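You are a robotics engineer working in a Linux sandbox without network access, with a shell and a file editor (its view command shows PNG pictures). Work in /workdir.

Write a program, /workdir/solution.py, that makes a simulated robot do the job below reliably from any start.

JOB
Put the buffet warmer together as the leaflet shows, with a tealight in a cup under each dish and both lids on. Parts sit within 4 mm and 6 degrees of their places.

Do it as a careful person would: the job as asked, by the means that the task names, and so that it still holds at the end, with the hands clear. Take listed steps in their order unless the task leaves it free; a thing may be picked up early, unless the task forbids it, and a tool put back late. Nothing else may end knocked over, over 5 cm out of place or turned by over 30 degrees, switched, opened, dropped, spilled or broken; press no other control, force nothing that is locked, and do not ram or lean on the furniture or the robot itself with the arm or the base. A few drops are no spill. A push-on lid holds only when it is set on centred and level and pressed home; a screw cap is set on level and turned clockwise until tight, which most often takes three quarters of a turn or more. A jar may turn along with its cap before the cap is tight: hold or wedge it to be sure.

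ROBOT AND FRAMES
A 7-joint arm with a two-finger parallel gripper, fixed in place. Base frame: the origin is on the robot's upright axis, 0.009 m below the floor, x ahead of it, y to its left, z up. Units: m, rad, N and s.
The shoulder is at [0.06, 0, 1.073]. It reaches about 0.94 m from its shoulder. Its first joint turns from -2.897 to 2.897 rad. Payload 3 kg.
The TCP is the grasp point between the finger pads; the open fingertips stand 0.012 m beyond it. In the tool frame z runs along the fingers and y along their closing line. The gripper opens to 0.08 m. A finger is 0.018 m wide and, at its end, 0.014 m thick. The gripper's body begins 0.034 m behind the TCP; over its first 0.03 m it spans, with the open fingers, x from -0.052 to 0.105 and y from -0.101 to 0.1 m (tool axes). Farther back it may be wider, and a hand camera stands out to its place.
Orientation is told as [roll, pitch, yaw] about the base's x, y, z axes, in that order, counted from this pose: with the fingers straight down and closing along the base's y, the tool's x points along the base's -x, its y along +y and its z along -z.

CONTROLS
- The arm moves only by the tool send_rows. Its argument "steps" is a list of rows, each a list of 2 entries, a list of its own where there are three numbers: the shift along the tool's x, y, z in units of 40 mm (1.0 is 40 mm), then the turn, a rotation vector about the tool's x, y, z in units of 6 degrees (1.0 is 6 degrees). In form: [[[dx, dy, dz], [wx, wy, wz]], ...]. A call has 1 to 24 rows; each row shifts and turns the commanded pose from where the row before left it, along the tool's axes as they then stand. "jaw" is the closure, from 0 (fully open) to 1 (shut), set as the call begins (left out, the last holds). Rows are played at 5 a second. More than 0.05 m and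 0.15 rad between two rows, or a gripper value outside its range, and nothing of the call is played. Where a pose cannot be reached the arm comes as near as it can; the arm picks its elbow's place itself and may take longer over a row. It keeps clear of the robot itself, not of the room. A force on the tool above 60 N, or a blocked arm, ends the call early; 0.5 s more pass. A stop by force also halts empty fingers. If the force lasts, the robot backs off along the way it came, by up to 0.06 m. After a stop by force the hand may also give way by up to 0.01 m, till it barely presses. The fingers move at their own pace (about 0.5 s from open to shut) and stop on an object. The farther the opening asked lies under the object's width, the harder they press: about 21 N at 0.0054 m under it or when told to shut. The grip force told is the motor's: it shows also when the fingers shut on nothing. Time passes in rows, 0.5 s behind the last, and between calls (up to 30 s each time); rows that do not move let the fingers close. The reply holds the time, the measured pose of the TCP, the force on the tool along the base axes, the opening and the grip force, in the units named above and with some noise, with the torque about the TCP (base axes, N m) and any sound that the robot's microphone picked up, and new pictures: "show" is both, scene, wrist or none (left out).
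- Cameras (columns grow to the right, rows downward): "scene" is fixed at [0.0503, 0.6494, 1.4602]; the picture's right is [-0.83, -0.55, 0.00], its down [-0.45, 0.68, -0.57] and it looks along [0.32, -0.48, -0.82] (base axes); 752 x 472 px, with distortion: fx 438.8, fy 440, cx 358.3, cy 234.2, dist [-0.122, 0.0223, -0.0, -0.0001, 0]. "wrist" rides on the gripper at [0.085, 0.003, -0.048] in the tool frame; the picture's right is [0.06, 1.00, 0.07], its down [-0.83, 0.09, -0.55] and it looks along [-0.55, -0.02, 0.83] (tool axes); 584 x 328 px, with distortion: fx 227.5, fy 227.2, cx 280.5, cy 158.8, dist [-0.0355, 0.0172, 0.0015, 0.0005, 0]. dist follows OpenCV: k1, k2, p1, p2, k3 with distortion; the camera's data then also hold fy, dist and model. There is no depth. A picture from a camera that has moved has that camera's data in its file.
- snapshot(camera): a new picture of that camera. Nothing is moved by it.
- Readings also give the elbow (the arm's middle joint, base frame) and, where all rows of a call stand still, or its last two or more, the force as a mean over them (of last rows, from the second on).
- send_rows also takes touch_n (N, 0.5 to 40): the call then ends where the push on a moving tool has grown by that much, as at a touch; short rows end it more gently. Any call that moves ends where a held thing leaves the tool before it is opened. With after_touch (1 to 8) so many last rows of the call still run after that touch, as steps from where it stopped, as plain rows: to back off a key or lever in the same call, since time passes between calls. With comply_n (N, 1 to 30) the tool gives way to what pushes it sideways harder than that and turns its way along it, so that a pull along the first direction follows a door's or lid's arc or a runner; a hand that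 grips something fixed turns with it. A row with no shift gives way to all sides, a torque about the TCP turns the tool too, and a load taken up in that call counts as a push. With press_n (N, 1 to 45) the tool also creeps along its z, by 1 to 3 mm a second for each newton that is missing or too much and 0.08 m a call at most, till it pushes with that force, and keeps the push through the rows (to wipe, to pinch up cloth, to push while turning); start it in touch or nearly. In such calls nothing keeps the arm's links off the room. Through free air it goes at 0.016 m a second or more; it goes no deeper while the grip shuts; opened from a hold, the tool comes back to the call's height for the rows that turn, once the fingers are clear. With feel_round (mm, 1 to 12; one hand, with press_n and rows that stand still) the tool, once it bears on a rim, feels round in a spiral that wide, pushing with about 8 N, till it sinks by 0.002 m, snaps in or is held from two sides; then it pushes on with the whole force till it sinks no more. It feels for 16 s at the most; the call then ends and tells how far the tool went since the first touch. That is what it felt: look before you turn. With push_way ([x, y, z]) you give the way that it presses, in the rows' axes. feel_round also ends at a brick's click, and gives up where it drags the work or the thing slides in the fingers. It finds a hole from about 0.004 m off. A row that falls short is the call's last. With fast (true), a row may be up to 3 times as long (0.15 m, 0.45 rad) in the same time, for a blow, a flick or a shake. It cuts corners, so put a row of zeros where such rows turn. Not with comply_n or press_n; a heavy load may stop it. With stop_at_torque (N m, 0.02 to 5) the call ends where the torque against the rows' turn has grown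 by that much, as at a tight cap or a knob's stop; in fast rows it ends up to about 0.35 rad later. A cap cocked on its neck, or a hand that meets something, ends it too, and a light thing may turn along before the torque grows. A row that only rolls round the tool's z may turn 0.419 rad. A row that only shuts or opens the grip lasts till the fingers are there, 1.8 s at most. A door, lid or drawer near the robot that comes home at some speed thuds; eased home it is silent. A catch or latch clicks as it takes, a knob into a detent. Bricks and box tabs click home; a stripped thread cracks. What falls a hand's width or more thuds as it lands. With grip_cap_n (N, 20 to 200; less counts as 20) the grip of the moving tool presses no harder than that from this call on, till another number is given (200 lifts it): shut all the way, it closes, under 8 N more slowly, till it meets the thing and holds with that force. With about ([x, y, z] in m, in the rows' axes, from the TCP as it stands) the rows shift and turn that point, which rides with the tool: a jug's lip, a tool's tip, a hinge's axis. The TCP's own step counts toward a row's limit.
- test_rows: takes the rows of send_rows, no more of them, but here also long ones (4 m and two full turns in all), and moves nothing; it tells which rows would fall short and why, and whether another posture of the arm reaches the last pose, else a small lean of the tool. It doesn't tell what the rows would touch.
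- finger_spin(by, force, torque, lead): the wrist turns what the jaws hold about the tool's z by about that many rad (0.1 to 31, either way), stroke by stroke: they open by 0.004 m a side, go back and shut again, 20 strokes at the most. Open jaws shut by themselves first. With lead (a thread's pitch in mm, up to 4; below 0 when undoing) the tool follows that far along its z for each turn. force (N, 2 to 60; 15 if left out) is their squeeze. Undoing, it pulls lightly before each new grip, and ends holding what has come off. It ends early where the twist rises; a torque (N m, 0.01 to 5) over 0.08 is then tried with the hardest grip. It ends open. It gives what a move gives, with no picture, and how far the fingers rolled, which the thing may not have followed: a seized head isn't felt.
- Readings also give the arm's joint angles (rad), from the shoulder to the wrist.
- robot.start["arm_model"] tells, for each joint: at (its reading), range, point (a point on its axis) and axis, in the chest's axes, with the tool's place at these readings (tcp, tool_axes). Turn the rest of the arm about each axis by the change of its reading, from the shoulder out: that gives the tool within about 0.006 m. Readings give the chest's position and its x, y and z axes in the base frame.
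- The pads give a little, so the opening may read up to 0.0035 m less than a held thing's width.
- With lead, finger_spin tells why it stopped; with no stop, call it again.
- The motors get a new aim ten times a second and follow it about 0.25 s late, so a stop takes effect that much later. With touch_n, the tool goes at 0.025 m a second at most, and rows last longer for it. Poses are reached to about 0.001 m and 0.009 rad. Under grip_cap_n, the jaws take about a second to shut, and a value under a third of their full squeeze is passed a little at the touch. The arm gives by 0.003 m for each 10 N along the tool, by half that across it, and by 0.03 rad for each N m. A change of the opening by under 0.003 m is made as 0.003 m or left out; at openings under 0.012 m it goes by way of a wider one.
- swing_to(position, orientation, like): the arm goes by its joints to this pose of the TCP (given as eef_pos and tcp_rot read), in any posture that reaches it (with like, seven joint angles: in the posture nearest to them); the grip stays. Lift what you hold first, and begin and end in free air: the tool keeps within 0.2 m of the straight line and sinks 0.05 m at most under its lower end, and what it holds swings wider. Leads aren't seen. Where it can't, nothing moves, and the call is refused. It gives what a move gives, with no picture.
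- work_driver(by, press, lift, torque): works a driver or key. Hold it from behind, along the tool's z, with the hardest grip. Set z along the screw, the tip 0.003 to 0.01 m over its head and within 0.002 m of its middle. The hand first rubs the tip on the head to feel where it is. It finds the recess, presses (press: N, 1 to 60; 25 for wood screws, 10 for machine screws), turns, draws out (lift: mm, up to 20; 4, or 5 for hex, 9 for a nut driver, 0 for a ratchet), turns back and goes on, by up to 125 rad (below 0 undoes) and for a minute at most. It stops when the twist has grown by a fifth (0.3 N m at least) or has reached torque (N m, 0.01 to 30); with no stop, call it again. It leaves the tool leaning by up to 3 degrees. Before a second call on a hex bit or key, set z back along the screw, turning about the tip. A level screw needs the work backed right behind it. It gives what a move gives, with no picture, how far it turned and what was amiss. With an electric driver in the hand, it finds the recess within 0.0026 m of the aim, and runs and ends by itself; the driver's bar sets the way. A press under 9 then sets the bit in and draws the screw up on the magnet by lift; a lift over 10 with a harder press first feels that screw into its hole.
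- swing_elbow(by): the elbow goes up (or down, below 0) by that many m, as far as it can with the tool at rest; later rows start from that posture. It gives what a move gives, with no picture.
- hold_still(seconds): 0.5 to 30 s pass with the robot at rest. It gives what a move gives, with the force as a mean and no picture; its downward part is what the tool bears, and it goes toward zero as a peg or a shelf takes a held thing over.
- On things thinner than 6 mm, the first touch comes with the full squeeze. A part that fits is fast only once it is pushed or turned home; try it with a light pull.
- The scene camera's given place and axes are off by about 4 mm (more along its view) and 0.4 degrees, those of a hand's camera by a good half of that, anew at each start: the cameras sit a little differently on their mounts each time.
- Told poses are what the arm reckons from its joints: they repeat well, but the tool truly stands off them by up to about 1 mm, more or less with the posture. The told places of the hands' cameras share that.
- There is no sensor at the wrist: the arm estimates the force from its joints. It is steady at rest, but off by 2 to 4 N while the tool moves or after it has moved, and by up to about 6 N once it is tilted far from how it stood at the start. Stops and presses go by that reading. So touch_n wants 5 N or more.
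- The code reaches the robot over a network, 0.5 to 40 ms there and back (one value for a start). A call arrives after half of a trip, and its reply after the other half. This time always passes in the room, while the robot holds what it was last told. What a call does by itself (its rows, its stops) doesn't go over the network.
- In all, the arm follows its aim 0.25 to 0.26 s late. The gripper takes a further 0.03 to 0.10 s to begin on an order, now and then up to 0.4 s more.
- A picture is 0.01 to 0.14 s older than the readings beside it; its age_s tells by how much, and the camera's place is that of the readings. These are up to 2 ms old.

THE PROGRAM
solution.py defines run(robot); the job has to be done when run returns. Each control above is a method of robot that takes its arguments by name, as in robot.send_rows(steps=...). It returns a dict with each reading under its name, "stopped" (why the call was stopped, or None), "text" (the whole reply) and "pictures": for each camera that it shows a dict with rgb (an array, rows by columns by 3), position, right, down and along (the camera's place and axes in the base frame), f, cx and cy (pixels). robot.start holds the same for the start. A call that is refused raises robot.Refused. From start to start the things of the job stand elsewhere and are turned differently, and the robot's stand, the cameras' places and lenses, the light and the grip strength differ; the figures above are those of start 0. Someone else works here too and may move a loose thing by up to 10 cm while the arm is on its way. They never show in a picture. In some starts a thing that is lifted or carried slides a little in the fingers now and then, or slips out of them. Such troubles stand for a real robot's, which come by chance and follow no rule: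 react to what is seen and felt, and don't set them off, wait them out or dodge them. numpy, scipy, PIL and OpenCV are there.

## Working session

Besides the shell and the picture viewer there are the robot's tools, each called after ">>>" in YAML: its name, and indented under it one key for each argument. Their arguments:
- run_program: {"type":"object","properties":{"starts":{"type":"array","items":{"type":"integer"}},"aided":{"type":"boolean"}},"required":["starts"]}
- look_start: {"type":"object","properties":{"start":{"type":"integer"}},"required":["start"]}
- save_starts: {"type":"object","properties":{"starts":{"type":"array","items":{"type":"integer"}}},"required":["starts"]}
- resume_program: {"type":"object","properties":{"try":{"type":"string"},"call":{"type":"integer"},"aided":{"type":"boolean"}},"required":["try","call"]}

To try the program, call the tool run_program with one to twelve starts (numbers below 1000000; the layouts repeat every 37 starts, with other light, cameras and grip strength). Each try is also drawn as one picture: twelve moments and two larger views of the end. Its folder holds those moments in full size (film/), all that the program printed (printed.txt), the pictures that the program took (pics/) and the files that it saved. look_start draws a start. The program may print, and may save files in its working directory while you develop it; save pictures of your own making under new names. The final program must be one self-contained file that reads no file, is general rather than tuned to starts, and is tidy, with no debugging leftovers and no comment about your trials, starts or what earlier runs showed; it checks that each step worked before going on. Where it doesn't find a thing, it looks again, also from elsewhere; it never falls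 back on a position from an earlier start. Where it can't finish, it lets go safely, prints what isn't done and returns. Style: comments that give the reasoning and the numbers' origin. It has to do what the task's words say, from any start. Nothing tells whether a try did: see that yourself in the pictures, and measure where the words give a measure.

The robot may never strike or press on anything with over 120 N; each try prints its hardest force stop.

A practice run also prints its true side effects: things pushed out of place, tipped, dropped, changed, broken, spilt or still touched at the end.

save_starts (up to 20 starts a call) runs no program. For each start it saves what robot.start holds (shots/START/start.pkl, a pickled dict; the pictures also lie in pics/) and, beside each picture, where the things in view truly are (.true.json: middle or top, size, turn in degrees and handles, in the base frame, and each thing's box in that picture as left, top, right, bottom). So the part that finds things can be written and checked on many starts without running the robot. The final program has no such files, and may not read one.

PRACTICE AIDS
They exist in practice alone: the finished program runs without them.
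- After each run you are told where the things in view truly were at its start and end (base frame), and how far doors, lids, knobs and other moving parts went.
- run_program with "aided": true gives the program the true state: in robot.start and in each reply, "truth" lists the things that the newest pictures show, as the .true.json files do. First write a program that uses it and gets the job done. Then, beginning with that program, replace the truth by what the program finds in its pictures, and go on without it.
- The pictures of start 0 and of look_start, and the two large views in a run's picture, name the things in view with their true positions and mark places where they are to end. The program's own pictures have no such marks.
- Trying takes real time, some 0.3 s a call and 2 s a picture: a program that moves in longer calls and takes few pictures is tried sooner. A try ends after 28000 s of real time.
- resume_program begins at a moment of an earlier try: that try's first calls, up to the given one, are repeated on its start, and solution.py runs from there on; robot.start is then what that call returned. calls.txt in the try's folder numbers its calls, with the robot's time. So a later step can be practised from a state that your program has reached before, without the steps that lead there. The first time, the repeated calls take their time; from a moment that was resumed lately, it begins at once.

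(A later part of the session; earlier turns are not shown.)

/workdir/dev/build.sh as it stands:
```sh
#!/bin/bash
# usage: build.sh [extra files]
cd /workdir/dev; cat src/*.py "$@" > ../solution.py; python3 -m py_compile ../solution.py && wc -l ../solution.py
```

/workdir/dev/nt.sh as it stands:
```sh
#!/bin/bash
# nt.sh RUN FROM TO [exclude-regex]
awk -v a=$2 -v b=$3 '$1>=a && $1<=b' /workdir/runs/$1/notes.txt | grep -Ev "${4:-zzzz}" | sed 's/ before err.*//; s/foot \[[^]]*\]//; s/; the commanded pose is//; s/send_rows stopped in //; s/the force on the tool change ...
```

>>> resume_program:
  try: "056_start28"
  call: 138
  aided: true

```text
start 28: the program ran to its end; ended at 418 s after 56 calls; force stops 0; side effects: none; picture: runs/057_start28/film.png
truly, at the start (base frame, m): warmer base middle [0.638, 0.474, 0.745], turned -59.0 degrees; top frame middle [0.502, 0.337, 0.746], turned -45.0 degrees; side panel middle [0.78, 0.212, 0.791], turned 144.0 degrees; burner cup middle [0.658, 0.162, 0.747], turned -54.0 degrees; tealight middle [0.881, 0.175, 0.743], turned -95.0 degrees; small steel dish middle [0.367, 0.718, 0.763], turned -106.0 degrees; small steel lid middle [0.472, 0.633, 0.755], turned 139.0 degrees; side panel middle [0.817, 0.267, 0.791], turned -46.0 degrees; burner cup middle [0.767, 0.07, 0.739], turned 2.0 degrees; tealight middle [0.695, 0.215, 0.751], turned -103.0 degrees; small steel dish middle [0.375, 0.519, 0.763], turned 136.0 degrees; small steel lid middle [0.258, 0.607, 0.755], turned 36.0 degrees; slotted board middle [0.748, 0.201, 0.743], turned -47.0 degrees
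truly, at the end (base frame, m): warmer base middle [0.638, 0.474, 0.745], turned -59.0 degrees; top frame middle [0.502, 0.337, 0.746], turned -45.0 degrees; side panel middle [0.78, 0.212, 0.791], turned 144.0 degrees; burner cup middle [0.666, 0.428, 0.748], turned -54.0 degrees; tealight middle [0.61, 0.521, 0.756], turned 6.0 degrees; small steel dish middle [0.367, 0.718, 0.763], turned -106.0 degrees; small steel lid middle [0.472, 0.633, 0.755], turned 139.0 degrees; side panel middle [0.817, 0.267, 0.791], turned -46.0 degrees; burner cup middle [0.61, 0.52, 0.748], turned 90.0 degrees; tealight middle [0.666, 0.426, 0.756], turned -46.0 degrees; small steel dish middle [0.375, 0.519, 0.763], turned 136.0 degrees; small steel lid middle [0.258, 0.607, 0.755], turned 36.0 degrees; buffet warmer leaflet middle [0.905, 0.569, 0.865], turned -37.0 degrees; serving board middle [0.375, 0.634, 0.736], turned -42.0 degrees; slotted board middle [0.748, 0.201, 0.743], turned -47.0 degrees
56 c -0,0,z17 0,-0,z17|t -1,0,z25 1,-1,z25|p 182,-13,z62 154,47,z62|f 47,-187,z15|d -295,-107,z33 -120,-202,z33|l -168,-60,z24 -256,-257,z24
```

```bash
cd /workdir/dev; ./nt.sh 057_start28 1 300 | cut -c1-150 | head -30; grep "track dish" ../runs/056_start28/notes.txt | head -4 | cut -c1-120
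```

```text
  2 STOCK
 11 stock: missing [] [] 2s
 23 track tealight 2 0.90 [-0.1,0.0,0.0] err [-1.6,-0.3,1.0] tilt 1.0/0
 23 PICK tealight cost 4.95 [3.4,-4.8,22.8] lean [-14.  -5.  -0.] q [0.2  1.39 0.   0.69 0.07 0.8  0.93] ('cup',0)
 28 track tealight 1 0.94 [-0.3,0.5,-0.0] err [-1.8,0.2,1.0] tilt 1.0/0
 36   held 0.0367 23.5 [ 0.328  1.428 -0.337  0.651  0.478  0.852  0.824]
 38   in hand tealight [-1.5,0.7,1.6] [-0.   0.5  0. ]  0.0367 err [0.4,0.0,-0.1] tilt 0.5/0
 42   in hand tealight [0.7,-0.1,-0.4] [-0.1  0.   0. ]  0.0367 err [-0.4,-0.6,0.2] tilt 0.2/0
 42 track cup 1 0.95 [-0.2,0.2,0.0] err [-0.8,0.2,-0.0] tilt 0.0/0
 44   down True [-0.0,0.5,-0.3] [0.6,1.0,0.6]
 53 track tealight 2 0.94 [0.0,-0.1,0.1] err [-0.7,-0.3,0.3] tilt 1.4/0
 53   seat tealight [0.4,-0.3,0.9] tilt 1.4 yaw 15.0
 56 c -0,0,z17 0,-0,z17|t -1,0,z25 1,-1,z25|p 182,-13,z62 154,47,z62|f 47,-187,z15|d -295,-107,z33 -120,-202,z33|l -168,-60,z24 -256,-257,z24
521 track dish 2 0.92 [-0.0, -0.0, 0.0] err [-0.6, -0.1, 0.3] tilt 0.1/0
525 track dish 1 0.84 [-0.1, 0.2, -0.0] err [-0.7, 0.0, 0.3] tilt 0.1/0
549 track dish 2 0.79 [-0.0, 0.0, 0.0] err [-1.0, -0.4, 0.3] tilt 0.2/0
554 track dish 2 0.93 [-0.0, 0.0, -0.0] err [-0.6, -0.9, 0.1] tilt 0.1/0
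```

```bash
cd /workdir/dev; ./build.sh; python3 lint.py; awk 'length>120' ../solution.py | wc -l; wc -l ../solution.py; grep -n -i -E "resume|truth|debug|open\(|np\.save|imwrite|pickle" ../solution.py | head
```

```text
2164 ../solution.py
undefined {'why'}
unused ['__init__', 'run', '_', '__matmul__']
unused attrs set()
blank runs [] trailing 0
[]
0
2164 ../solution.py
```

>>> run_program:
  starts: [30,31,32,33,34,35,36,2001,2010,2019]

```text
start 30: the program ran to its end; ended at 835 s after 452 calls; force stops 0; side effects: none; picture: runs/058_start30/film.png
truly, at the start (base frame, m): warmer base middle [0.545, 0.37, 0.762], turned -48.0 degrees; top frame middle [0.442, 0.254, 0.763], turned -49.0 degrees; side panel middle [0.708, 0.15, 0.81], turned 129.0 degrees; burner cup middle [0.623, 0.041, 0.764], turned 134.0 degrees; tealight middle [0.683, -0.034, 0.76], turned 96.0 degrees; small steel dish middle [0.367, 0.67, 0.781], turned -169.0 degrees; small steel lid middle [0.206, 0.592, 0.773], turned 108.0 degrees; side panel middle [0.746, 0.18, 0.81], turned 129.0 degrees; burner cup middle [0.695, 0.087, 0.764], turned 155.0 degrees; tealight middle [0.78, 0.046, 0.76], turned 102.0 degrees; small steel dish middle [0.378, 0.533, 0.781], turned 9.0 degrees; small steel lid middle [0.257, 0.478, 0.773], turned -87.0 degrees; serving board middle [0.288, 0.565, 0.753], turned -65.0 degrees
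truly, at the end (base frame, m): warmer base middle [0.545, 0.37, 0.762], turned -48.0 degrees; top frame middle [0.544, 0.37, 0.868], turned -48.0 degrees; side panel middle [0.464, 0.459, 0.811], turned -138.0 degrees; small steel dish middle [0.505, 0.412, 0.835], turned 132.0 degrees; small steel lid middle [0.506, 0.413, 0.87], turned 132.0 degrees; side panel middle [0.624, 0.281, 0.811], turned -138.0 degrees; small steel dish middle [0.582, 0.327, 0.835], turned -48.0 degrees; small steel lid middle [0.582, 0.329, 0.87], turned -48.0 degrees; slotted board middle [0.669, 0.119, 0.76], turned -52.0 degrees; buffet warmer leaflet middle [0.726, 0.494, 0.881], turned -51.0 degrees
Setback: the cup has been moved.
The buffet warmer is complete.

start 31: the program ran to its end; ended at 882 s after 486 calls; force stops 0; side effects: none; picture: runs/058_start31/film.png
truly, at the start (base frame, m): warmer base middle [0.568, 0.476, 0.75], turned -49.0 degrees; top frame middle [0.419, 0.378, 0.751], turned -39.0 degrees; side panel middle [0.677, 0.249, 0.795], turned 136.0 degrees; burner cup middle [0.565, 0.228, 0.752], turned 88.0 degrees; tealight middle [0.564, 0.269, 0.756], turned -145.0 degrees; small steel dish middle [0.178, 0.714, 0.768], turned 128.0 degrees; small steel lid middle [0.271, 0.83, 0.76], turned -162.0 degrees; side panel middle [0.724, 0.275, 0.795], turned 122.0 degrees; burner cup middle [0.59, 0.175, 0.752], turned -108.0 degrees; tealight middle [0.704, 0.131, 0.748], turned 58.0 degrees; small steel dish middle [0.367, 0.691, 0.768], turned 125.0 degrees; small steel lid middle [0.268, 0.604, 0.76], turned -132.0 degrees; serving board middle [0.273, 0.698, 0.741], turned -40.0 degrees
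truly, at the end (base frame, m): warmer base middle [0.569, 0.476, 0.75], turned -49.0 degrees; top frame middle [0.569, 0.475, 0.851], turned -49.0 degrees; side panel middle [0.644, 0.39, 0.796], turned -139.0 degrees; burner cup middle [0.604, 0.435, 0.753], turned 66.0 degrees; small steel dish middle [0.604, 0.435, 0.819], turned 131.0 degrees; small steel lid middle [0.535, 0.515, 0.852], turned 132.0 degrees; side panel middle [0.494, 0.561, 0.796], turned -139.0 degrees; burner cup middle [0.535, 0.515, 0.753], turned -95.0 degrees; small steel dish middle [0.534, 0.515, 0.819], turned 132.0 degrees; small steel lid middle [0.605, 0.436, 0.852], turned 131.0 degrees; serving board middle [0.273, 0.698, 0.741], turned -40.0 degrees; buffet warmer leaflet middle [0.714, 0.726, 0.87], turned -60.0 degrees; slotted board middle [0.657, 0.24, 0.748], turned -57.0 degrees
Setback: the dish does not yet sit right.
The buffet warmer is complete.

start 32: the program ran to its end; ended at 972 s after 531 calls; force stops 0; side effects: none; picture: runs/058_start32/film.png
truly, at the start (base frame, m): warmer base middle [0.605, 0.5, 0.759], turned -44.0 degrees; top frame middle [0.458, 0.379, 0.76], turned -47.0 degrees; side panel middle [0.765, 0.298, 0.804], turned 0.0 degrees; burner cup middle [0.756, 0.116, 0.754], turned -135.0 degrees; tealight middle [0.657, 0.226, 0.765], turned 94.0 degrees; small steel dish middle [0.303, 0.542, 0.778], turned 31.0 degrees; small steel lid middle [0.211, 0.668, 0.77], turned -145.0 degrees; side panel middle [0.821, 0.331, 0.804], turned 130.0 degrees; burner cup middle [0.717, 0.2, 0.761], turned 18.0 degrees; tealight middle [0.783, 0.208, 0.765], turned 114.0 degrees; small steel dish middle [0.422, 0.667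, 0.778], turned 119.0 degrees; small steel lid middle [0.317, 0.817, 0.77], turned 123.0 degrees
truly, at the end (base frame, m): warmer base middle [0.605, 0.5, 0.759], turned -43.0 degrees; top frame middle [0.606, 0.5, 0.859], turned -43.0 degrees; side panel middle [0.523, 0.577, 0.805], turned 47.0 degrees; small steel dish middle [0.568, 0.537, 0.828], turned -43.0 degrees; small steel lid middle [0.645, 0.463, 0.861], turned 137.0 degrees; side panel middle [0.686, 0.422, 0.805], turned -133.0 degrees; small steel dish middle [0.645, 0.462, 0.828], turned 137.0 degrees; small steel lid middle [0.569, 0.537, 0.861], turned 137.0 degrees; slotted board middle [0.75, 0.271, 0.758], turned -50.0 degrees; buffet warmer leaflet middle [0.815, 0.693, 0.879], turned -33.0 degrees
Setback: the panel could not be gripped where it was.
Setback: the panel could not be gripped where it was.
Setback: the panel could not be gripped where it was.
The buffet warmer is complete.

start 33: the program ran to its end; ended at 843 s after 472 calls; force stops 0; side effects: none; picture: runs/058_start33/film.png
truly, at the start (base frame, m): warmer base middle [0.528, 0.552, 0.749], turned -47.0 degrees; top frame middle [0.379, 0.422, 0.751], turned -39.0 degrees; side panel middle [0.691, 0.365, 0.797], turned -5.0 degrees; burner cup middle [0.535, 0.279, 0.752], turned -74.0 degrees; tealight middle [0.598, 0.379, 0.756], turned 68.0 degrees; small steel dish middle [0.229, 0.829, 0.769], turned 71.0 degrees; small steel lid middle [0.135, 0.72, 0.761], turned 66.0 degrees; side panel middle [0.721, 0.404, 0.797], turned 142.0 degrees; burner cup middle [0.699, 0.164, 0.744], turned 19.0 degrees; tealight middle [0.71, 0.279, 0.756], turned 174.0 degrees; small steel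 dish middle [0.347, 0.686, 0.769], turned 135.0 degrees; small steel lid middle [0.222, 0.622, 0.761], turned 132.0 degrees; serving board middle [0.235, 0.709, 0.74], turned -54.0 degrees
truly, at the end (base frame, m): warmer base middle [0.528, 0.552, 0.749], turned -47.0 degrees; top frame middle [0.528, 0.551, 0.856], turned -47.0 degrees; side panel middle [0.61, 0.465, 0.798], turned 43.0 degrees; burner cup middle [0.49, 0.593, 0.753], turned -60.0 degrees; small steel dish middle [0.49, 0.592, 0.822], turned 133.0 degrees; small steel lid middle [0.567, 0.511, 0.857], turned -47.0 degrees; side panel middle [0.445, 0.639, 0.798], turned -137.0 degrees; burner cup middle [0.567, 0.511, 0.753], turned 62.0 degrees; small steel dish middle [0.567, 0.509, 0.822], turned 133.0 degrees; small steel lid middle [0.49, 0.593, 0.857], turned 133.0 degrees; serving board middle [0.235, 0.709, 0.74], turned -54.0 degrees; buffet warmer leaflet middle [0.722, 0.719, 0.869], turned -40.0 degrees
Setback: the lid has been moved.
The buffet warmer is complete.

start 34: the program ran to its end; ended at 820 s after 462 calls; force stops 0; side effects: none; picture: runs/058_start34/film.png
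truly, at the start (base frame, m): warmer base middle [0.449, 0.551, 0.746], turned -36.0 degrees; top frame middle [0.318, 0.41, 0.748], turned -34.0 degrees; side panel middle [0.629, 0.341, 0.792], turned 121.0 degrees; burner cup middle [0.5, 0.29, 0.749], turned 110.0 degrees; tealight middle [0.705, 0.25, 0.745], turned -139.0 degrees; small steel dish middle [0.071, 0.801, 0.764], turned -156.0 degrees; small steel lid middle [0.25, 0.806, 0.757], turned 121.0 degrees; side panel middle [0.668, 0.365, 0.792], turned 121.0 degrees; burner cup middle [0.599, 0.132, 0.741], turned -59.0 degrees; tealight middle [0.559, 0.3, 0.752], turned 125.0 degrees; small steel dish middle [0.28, 0.678, 0.764], turned 99.0 degrees; small steel lid middle [0.141, 0.605, 0.757], turned 40.0 degrees; slotted board middle [0.589, 0.317, 0.745], turned -59.0 degrees
truly, at the end (base frame, m): warmer base middle [0.449, 0.551, 0.746], turned -36.0 degrees; top frame middle [0.449, 0.552, 0.847], turned -36.0 degrees; side panel middle [0.357, 0.618, 0.793], turned -126.0 degrees; burner cup middle [0.406, 0.582, 0.749], turned 162.0 degrees; small steel dish middle [0.492, 0.52, 0.815], turned 144.0 degrees; small steel lid middle [0.405, 0.582, 0.848], turned 144.0 degrees; side panel middle [0.54, 0.485, 0.793], turned -126.0 degrees; burner cup middle [0.491, 0.52, 0.749], turned -15.0 degrees; small steel dish middle [0.405, 0.583, 0.815], turned -36.0 degrees; small steel lid middle [0.492, 0.52, 0.848], turned -36.0 degrees; serving board middle [0.173, 0.72, 0.737], turned -69.0 degrees; buffet warmer leaflet middle [0.635, 0.753, 0.866], turned -53.0 degrees; slotted board middle [0.59, 0.317, 0.745], turned -58.0 degrees
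Setback: the part slipped out of the fingers.
The buffet warmer is complete.

start 35: the program ran to its end; ended at 954 s after 542 calls; force stops 0; side effects: none; picture: runs/058_start35/film.png
truly, at the start (base frame, m): warmer base middle [0.594, 0.459, 0.743], turned -52.0 degrees; top frame middle [0.473, 0.32, 0.745], turned -57.0 degrees; side panel middle [0.738, 0.239, 0.791], turned 149.0 degrees; burner cup middle [0.638, 0.195, 0.746], turned 136.0 degrees; tealight middle [0.725, 0.171, 0.75], turned -115.0 degrees; small steel dish middle [0.396, 0.76, 0.763], turned -50.0 degrees; small steel lid middle [0.233, 0.634, 0.755], turned -65.0 degrees; side panel middle [0.8, 0.253, 0.791], turned 112.0 degrees; burner cup middle [0.688, 0.123, 0.746], turned 73.0 degrees; tealight middle [0.833, 0.111, 0.742], turned 51.0 degrees; small steel dish middle [0.45, 0.614, 0.763], turned -68.0 degrees; small steel lid middle [0.321, 0.51, 0.755], turned -160.0 degrees; slotted board middle [0.724, 0.193, 0.742], turned -52.0 degrees
truly, at the end (base frame, m): warmer base middle [0.594, 0.46, 0.743], turned -52.0 degrees; top frame middle [0.594, 0.46, 0.849], turned -52.0 degrees; side panel middle [0.667, 0.367, 0.792], turned -142.0 degrees; burner cup middle [0.56, 0.504, 0.747], turned 175.0 degrees; tealight middle [0.627, 0.415, 0.755], turned -144.0 degrees; small steel dish middle [0.56, 0.503, 0.816], turned -52.0 degrees; small steel lid middle [0.56, 0.504, 0.85], turned -51.0 degrees; side panel middle [0.521, 0.554, 0.792], turned -142.0 degrees; burner cup middle [0.628, 0.416, 0.747], turned 84.0 degrees; tealight middle [0.56, 0.504, 0.755], turned 129.0 degrees; small steel dish middle [0.63, 0.415, 0.816], turned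 -52.0 degrees; small steel lid middle [0.629, 0.416, 0.85], turned 128.0 degrees; serving board middle [0.341, 0.625, 0.734], turned -49.0 degrees
Setback: the frame does not go into its seat.
The buffet warmer is complete.

start 36: the program ran to its end; ended at 973 s after 566 calls; force stops 0; side effects: none; picture: runs/058_start36/film.png
truly, at the start (base frame, m): warmer base middle [0.799, 0.148, 0.762], turned -78.0 degrees; top frame middle [0.616, 0.15, 0.763], turned -83.0 degrees; side panel middle [0.774, -0.147, 0.808], turned 101.0 degrees; burner cup middle [0.761, -0.274, 0.757], turned 42.0 degrees; tealight middle [0.718, -0.058, 0.765], turned -6.0 degrees; small steel dish middle [0.588, 0.52, 0.781], turned -150.0 degrees; small steel lid middle [0.763, 0.52, 0.773], turned -116.0 degrees; side panel middle [0.807, -0.142, 0.808], turned 95.0 degrees; burner cup middle [0.606, -0.094, 0.764], turned 153.0 degrees; tealight middle [0.7, -0.185, 0.768], turned 158.0 degrees; small steel dish middle [0.578, 0.368, 0.781], turned 88.0 degrees; small steel lid middle [0.73, 0.392, 0.773], turned 98.0 degrees
truly, at the end (base frame, m): warmer base middle [0.799, 0.148, 0.762], turned -78.0 degrees; top frame middle [0.798, 0.148, 0.865], turned -78.0 degrees; side panel middle [0.775, 0.262, 0.809], turned -168.0 degrees; burner cup middle [0.81, 0.096, 0.765], turned 111.0 degrees; tealight middle [0.81, 0.096, 0.773], turned -107.0 degrees; small steel dish middle [0.808, 0.095, 0.832], turned 102.0 degrees; small steel lid middle [0.809, 0.095, 0.866], turned -78.0 degrees; side panel middle [0.822, 0.035, 0.809], turned -168.0 degrees; burner cup middle [0.787, 0.201, 0.765], turned 165.0 degrees; tealight middle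 [0.787, 0.201, 0.773], turned -180.0 degrees; small steel dish middle [0.787, 0.2, 0.832], turned 102.0 degrees; small steel lid middle [0.788, 0.201, 0.866], turned 102.0 degrees; slotted board middle [0.713, -0.151, 0.761], turned -85.0 degrees; buffet warmer leaflet middle [1.062, 0.145, 0.882], turned -67.0 degrees
Setback: the frame does not go into its seat.
The buffet warmer is complete.

start 2001: the program ran to its end; ended at 739 s after 405 calls; force stops 0; side effects: warmer dish0 was dropped, not set down; picture: runs/058_start2001/film.png
truly, at the start (base frame, m): warmer base middle [0.526, 0.47, 0.754], turned -67.0 degrees; top frame middle [0.399, 0.34, 0.756], turned -57.0 degrees; side panel middle [0.678, 0.23, 0.803], turned 152.0 degrees; burner cup middle [0.516, 0.196, 0.757], turned -142.0 degrees; tealight middle [0.575, 0.224, 0.761], turned 144.0 degrees; small steel dish middle [0.233, 0.768, 0.774], turned 52.0 degrees; small steel lid middle [0.125, 0.668, 0.766], turned -169.0 degrees; side panel middle [0.706, 0.269, 0.803], turned 129.0 degrees; burner cup middle [0.641, 0.059, 0.749], turned -51.0 degrees; tealight middle [0.765, 0.16, 0.753], turned -16.0 degrees; small steel dish middle [0.35, 0.685, 0.774], turned 140.0 degrees; small steel lid middle [0.236, 0.583, 0.766], turned 144.0 degrees; serving board middle [0.236, 0.676, 0.745], turned -42.0 degrees
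truly, at the end (base frame, m): warmer base middle [0.526, 0.47, 0.754], turned -67.0 degrees; top frame middle [0.525, 0.47, 0.863], turned -67.0 degrees; side panel middle [0.573, 0.358, 0.804], turned -157.0 degrees; burner cup middle [0.503, 0.522, 0.758], turned -91.0 degrees; tealight middle [0.503, 0.522, 0.766], turned -157.0 degrees; small steel dish middle [0.322, 0.649, 0.828], turned -27.0 degrees; small steel lid middle [0.125, 0.668, 0.766], turned -169.0 degrees; side panel middle [0.478, 0.582, 0.804], turned -157.0 degrees; burner cup middle [0.548, 0.417, 0.758], turned 7.0 degrees; tealight middle [0.548, 0.417, 0.766], turned 35.0 degrees; small steel dish middle [0.343, 0.674, 0.774], turned 131.0 degrees; small steel lid middle [0.236, 0.583, 0.766], turned 144.0 degrees; serving board middle [0.236, 0.676, 0.745], turned -42.0 degrees; buffet warmer leaflet middle [0.8, 0.58, 0.874], turned -56.0 degrees; slotted board middle [0.628, 0.206, 0.753], turned -51.0 degrees
Setback: the panel has been moved.
Setback: the part slipped out of the fingers.
Setback: no dish is in sight.
Setback: the hand's aim is out of reach.
Setback: the hand's aim is out of reach.
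Setback: the hand's aim is out of reach.
Setback: the hand's aim is out of reach.
Setback: the hand's aim is out of reach.
Setback: the hand's aim is out of reach.
Setback: the hand's aim is out of reach.
Setback: the hand's aim is out of reach.
Setback: the hand's aim is out of reach.
Setback: the hand's aim is out of reach.
Setback: the hand's aim is out of reach.
Setback: the hand's aim is out of reach.
Setback: the hand's aim is out of reach.
Setback: the hand's aim is out of reach.
Setback: the hand's aim is out of reach.
Setback: the hand's aim is out of reach.
Setback: the hand's aim is out of reach.
Stopped, because there were too many setbacks. Not done: 2 x dish, 2 x lid.

start 2010: the program ran to its end; ended at 758 s after 431 calls; force stops 0; side effects: none; picture: runs/058_start2010/film.png
truly, at the start (base frame, m): warmer base middle [0.555, 0.519, 0.763], turned -55.0 degrees; top frame middle [0.421, 0.387, 0.764], turned -57.0 degrees; side panel middle [0.703, 0.296, 0.811], turned 130.0 degrees; burner cup middle [0.545, 0.253, 0.765], turned -169.0 degrees; tealight middle [0.636, 0.278, 0.769], turned 104.0 degrees; small steel dish middle [0.373, 0.708, 0.782], turned 43.0 degrees; small steel lid middle [0.154, 0.667, 0.774], turned 25.0 degrees; side panel middle [0.716, 0.337, 0.811], turned 118.0 degrees; burner cup middle [0.691, 0.123, 0.757], turned 167.0 degrees; tealight middle [0.609, 0.179, 0.769], turned 154.0 degrees; small steel dish middle [0.283, 0.59, 0.782], turned 138.0 degrees; small steel lid middle [0.247, 0.776, 0.774], turned 140.0 degrees; slotted board middle [0.665, 0.264, 0.761], turned -50.0 degrees
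truly, at the end (base frame, m): warmer base middle [0.556, 0.518, 0.763], turned -55.0 degrees; top frame middle [0.555, 0.517, 0.87], turned -55.0 degrees; side panel middle [0.487, 0.618, 0.812], turned -145.0 degrees; small steel dish middle [0.587, 0.472, 0.836], turned -55.0 degrees; small steel lid middle [0.587, 0.471, 0.872], turned -55.0 degrees; side panel middle [0.625, 0.42, 0.812], turned -145.0 degrees; small steel dish middle [0.523, 0.564, 0.836], turned 125.0 degrees; small steel lid middle [0.524, 0.564, 0.872], turned 125.0 degrees; serving board middle [0.268, 0.693, 0.753], turned -35.0 degrees; buffet warmer leaflet middle [0.753, 0.626, 0.882], turned -46.0 degrees
The buffet warmer is complete.

start 2019: the program ran to its end; ended at 828 s after 459 calls; force stops 0; side effects: none; picture: runs/058_start2019/film.png
truly, at the start (base frame, m): warmer base middle [0.77, 0.137, 0.753], turned -85.0 degrees; top frame middle [0.575, 0.136, 0.754], turned -89.0 degrees; side panel middle [0.735, -0.111, 0.802], turned 91.0 degrees; burner cup middle [0.676, -0.323, 0.747], turned 27.0 degrees; tealight middle [0.651, -0.073, 0.759], turned 116.0 degrees; small steel dish middle [0.595, 0.553, 0.773], turned -169.0 degrees; small steel lid middle [0.793, 0.492, 0.764], turned -79.0 degrees; side panel middle [0.781, -0.12, 0.802], turned 96.0 degrees; burner cup middle [0.797, -0.238, 0.747], turned 9.0 degrees; tealight middle [0.684, -0.227, 0.759], turned 11.0 degrees; small steel dish middle [0.724, 0.364, 0.773], turned 82.0 degrees; small steel lid middle [0.557, 0.416, 0.764], turned -78.0 degrees; slotted board middle [0.707, -0.139, 0.751], turned -77.0 degrees
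truly, at the end (base frame, m): warmer base middle [0.77, 0.137, 0.753], turned -85.0 degrees; top frame middle [0.77, 0.138, 0.861], turned -85.0 degrees; side panel middle [0.759, 0.259, 0.803], turned -175.0 degrees; burner cup middle [0.775, 0.081, 0.756], turned 70.0 degrees; tealight middle [0.775, 0.08, 0.764], turned 129.0 degrees; small steel dish middle [0.774, 0.081, 0.827], turned 95.0 degrees; small steel lid middle [0.774, 0.081, 0.863], turned -85.0 degrees; side panel middle [0.781, 0.016, 0.803], turned -175.0 degrees; burner cup middle [0.765, 0.194, 0.756], turned -48.0 degrees; tealight middle [0.765, 0.195, 0.764], turned 22.0 degrees; small steel dish middle [0.765, 0.193, 0.827], turned 96.0 degrees; small steel lid middle [0.765, 0.194, 0.863], turned -85.0 degrees; serving board middle [0.657, 0.463, 0.744], turned -103.0 degrees; buffet warmer leaflet middle [0.963, 0.077, 0.872], turned -86.0 degrees
Setback: the part slipped out of the fingers.
The buffet warmer is complete.
```

View /workdir/runs/058_start2001/film.png

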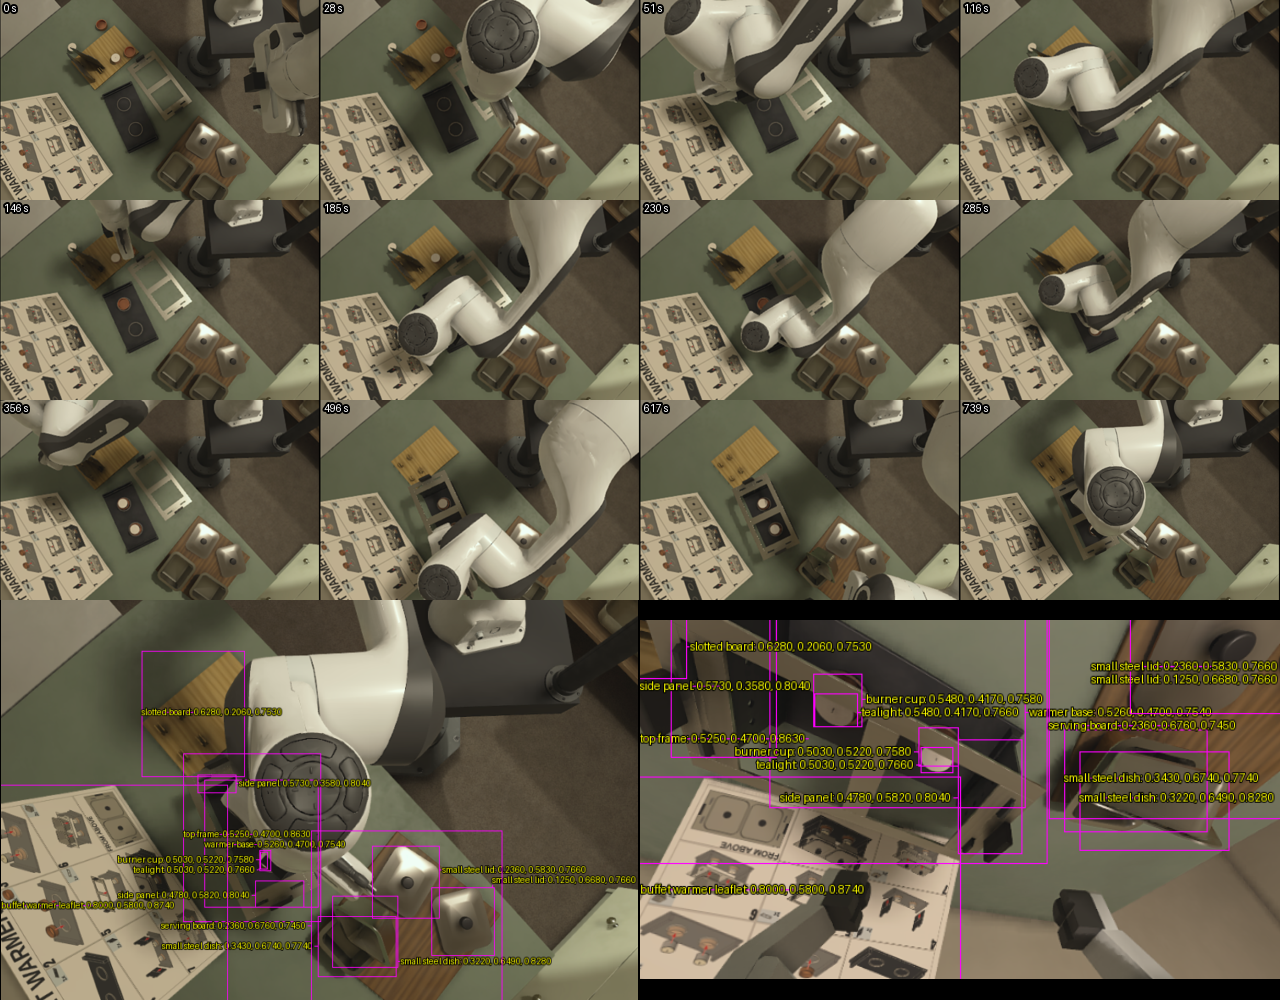

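```bash
cd /workdir/runs/058_start2001; ls; ls pics | wc -l; ls pics | tail -60 | tr '\n' ' '; echo; sed -n '325,405p' calls.txt | cut -c1-200
```

```text
calls.txt
film
film.png
pics
printed.txt
solution.py
180
288_wrist.json 288_wrist.png 290_wrist.json 290_wrist.png 294_wrist.json 294_wrist.png 296_wrist.json 296_wrist.png 300_wrist.json 300_wrist.png 305_wrist.json 305_wrist.png 310_wrist.json 310_wrist.png 317_wrist.json 317_wrist.png 325_wrist.json 325_wrist.png 332_wrist.json 332_wrist.png 334_wrist.json 334_wrist.png 337_wrist.json 337_wrist.png 339_wrist.json 339_wrist.png 343_wrist.json 343_wrist.png 354_wrist.json 354_wrist.png 361_wrist.json 361_wrist.png 363_wrist.json 363_wrist.png 366_wrist.json 366_wrist.png 368_wrist.json 368_wrist.png 371_wrist.json 371_wrist.png 375_wrist.json 375_wrist.png 379_wrist.json 379_wrist.png 382_wrist.json 382_wrist.png 384_wrist.json 384_wrist.png 386_wrist.json 386_wrist.png 388_wrist.json 388_wrist.png 390_wrist.json 390_wrist.png 393_wrist.json 393_wrist.png 395_wrist.json 395_wrist.png 397_wrist.json 397_wrist.png 
325 584.5 s send_rows
326 616.6 s send_rows
327 617.5 s send_rows
328 622.9 s send_rows
329 623.8 s send_rows
330 624.7 s send_rows
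331 625.6 s send_rows
332 626.5 s send_rows
333 627.6 s send_rows
334 628.6 s send_rows
335 629.5 s send_rows
336 630.4 s send_rows
337 632.7 s send_rows
338 633.6 s send_rows
339 635.6 s send_rows
340 636.5 s send_rows
341 638.2 s send_rows
342 639.1 s send_rows
343 641.6 s send_rows
344 642.6 s send_rows
345 645.9 s send_rows
346 646.8 s send_rows
347 650.2 s send_rows
348 651.1 s send_rows
349 653.4 s send_rows
350 654.3 s send_rows
351 657.7 s send_rows
352 658.6 s send_rows
353 689.5 s send_rows
354 690.6 s send_rows
355 692.5 s send_rows
356 693.4 s send_rows
357 694.5 s send_rows
358 695.3 s send_rows
359 696.2 s send_rows
360 697.3 s send_rows
361 698.0 s send_rows
362 698.9 s send_rows
363 700.0 s send_rows
364 700.8 s send_rows
365 701.7 s send_rows
366 702.8 s send_rows
367 703.5 s send_rows
368 704.5 s send_rows
369 705.6 s send_rows
370 706.3 s send_rows
371 707.2 s send_rows
372 708.3 s send_rows
373 709.1 s send_rows
374 710.0 s send_rows
375 711.1 s send_rows
376 711.8 s send_rows
377 712.7 s send_rows
378 713.9 s send_rows
379 714.6 s send_rows
380 715.5 s send_rows
381 716.6 s send_rows
382 717.4 s send_rows
383 718.3 s send_rows
384 719.4 s send_rows
385 720.1 s send_rows
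386 721.0 s send_rows
387 722.1 s send_rows
388 722.9 s send_rows
389 723.8 s send_rows
390 724.9 s send_rows
391 725.6 s send_rows
392 726.5 s send_rows
393 727.6 s send_rows
394 728.4 s send_rows
395 729.3 s send_rows
396 730.4 s send_rows
397 731.1 s send_rows
398 732.1 s send_rows
399 733.2 s send_rows
400 733.9 s send_rows
401 734.8 s send_rows
402 735.9 s send_rows
403 736.7 s send_rows
404 737.6 s send_rows
405 738.7 s send_rows
```

```bash
cd /workdir/dev; sed -n '268,326p' ../runs/058_start2001/calls.txt | tr '\n' ';'; ls ../runs/058_start2001/pics | grep png | tr '\n' ' ' | tail -c 700; cat t65.py; cat t67.py
```

```text
268 495.6 s send_rows;269 496.5 s send_rows;270 497.4 s send_rows;271 499.1 s send_rows;272 500.0 s send_rows;273 501.7 s send_rows;274 502.7 s send_rows;275 504.4 s send_rows;276 505.3 s send_rows;277 506.2 s send_rows;278 507.9 s send_rows;279 508.8 s send_rows;280 509.7 s send_rows;281 510.6 s send_rows;282 511.5 s send_rows;283 512.4 s send_rows;284 515.1 s send_rows;285 516.0 s send_rows;286 517.7 s send_rows;287 519.4 s send_rows;288 520.3 s send_rows;289 522.0 s send_rows;290 523.5 s send_rows;291 524.5 s send_rows;292 527.6 s send_rows;293 528.5 s send_rows;294 529.9 s send_rows;295 532.9 s send_rows;296 533.8 s send_rows;297 537.0 s send_rows;298 537.9 s send_rows;299 539.5 s send_rows;300 541.2 s send_rows;301 544.5 s send_rows;302 545.4 s send_rows;303 547.0 s send_rows;304 547.9 s send_rows;305 548.8 s send_rows;306 549.7 s send_rows;307 550.6 s send_rows;308 551.5 s send_rows;309 553.2 s send_rows;310 555.2 s send_rows;311 556.9 s send_rows;312 557.8 s send_rows;313 561.3 s send_rows;314 563.6 s send_rows;315 564.6 s send_rows;316 566.1 s send_rows;317 567.0 s send_rows;318 571.5 s send_rows;319 572.5 s send_rows;320 575.0 s send_rows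;321 575.9 s send_rows;322 579.3 s send_rows;323 580.2 s send_rows;324 583.5 s send_rows;325 584.5 s send_rows;326 616.6 s send_rows;190_wrist.png 194_wrist.png 196_wrist.png 201_wrist.png 205_wrist.png 207_wrist.png 209_wrist.png 212_wrist.png 215_wrist.png 217_wrist.png 222_wrist.png 232_wrist.png 237_wrist.png 246_wrist.png 249_wrist.png 252_wrist.png 254_wrist.png 258_wrist.png 269_wrist.png 273_wrist.png 288_wrist.png 290_wrist.png 294_wrist.png 296_wrist.png 300_wrist.png 305_wrist.png 310_wrist.png 317_wrist.png 325_wrist.png 332_wrist.png 334_wrist.png 337_wrist.png 339_wrist.png 343_wrist.png 354_wrist.png 361_wrist.png 363_wrist.png 366_wrist.png 368_wrist.png 371_wrist.png 375_wrist.png 379_wrist.png 382_wrist.png 384_wrist.png 386_wrist.png 388_wrist.png 390_wrist.png 393_wrist.png 395_wrist.png 397_wrist.png from lib import *
from PIL import Image
F=sorted(glob.glob('/workdir/runs/%s/pics/*_wrist.png'%sys.argv[1])); F=[f for f in F if int(sys.argv[2])<=int(os.path.basename(f)[:-10])<=int(sys.argv[3])]
ims=[]
for f in F[-48:]:
    im=cv2.resize(gam(np.array(Image.open(f).convert('RGB')),.7),(234,131),interpolation=cv2.INTER_AREA)
    cv2.putText(im,os.path.basename(f)[:-10],(3,14),0,.45,(255,255,0),1); ims.append(im)
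while len(ims)%6: ims.append(ims[0]*0)
Image.fromarray(np.vstack([np.hstack(ims[i:i+6]) for i in range(0,len(ims),6)])).save('/workdir/view/ev.png')
from ev import *
for a in sys.argv[1:]:
    run,i,j=a.split(':'); R=Run(run); print(run)
    for n in range(int(i),min(int(j),len(R.LOG))):
        nm,k,r=R.LOG[n]; h=R.pose(n); T=[t for t in r.get('truth') or [] if t['name']=='small steel dish' and norm(t['centre']-h.p)<.12] if r['pictures'] else []
        print(n,'%.1f'%r['clock'],len(k.get('steps',[])),h.p.round(4),np.degrees(split_turn(h.R)[1][:2]).round(1),r['contact_force'],r['gripper_width'],r['grasp_force'],(r['stopped'] or '')[:50],[(t['tilt'],((h.inv()@t['centre'])*1e3).round()) for t in T])
```

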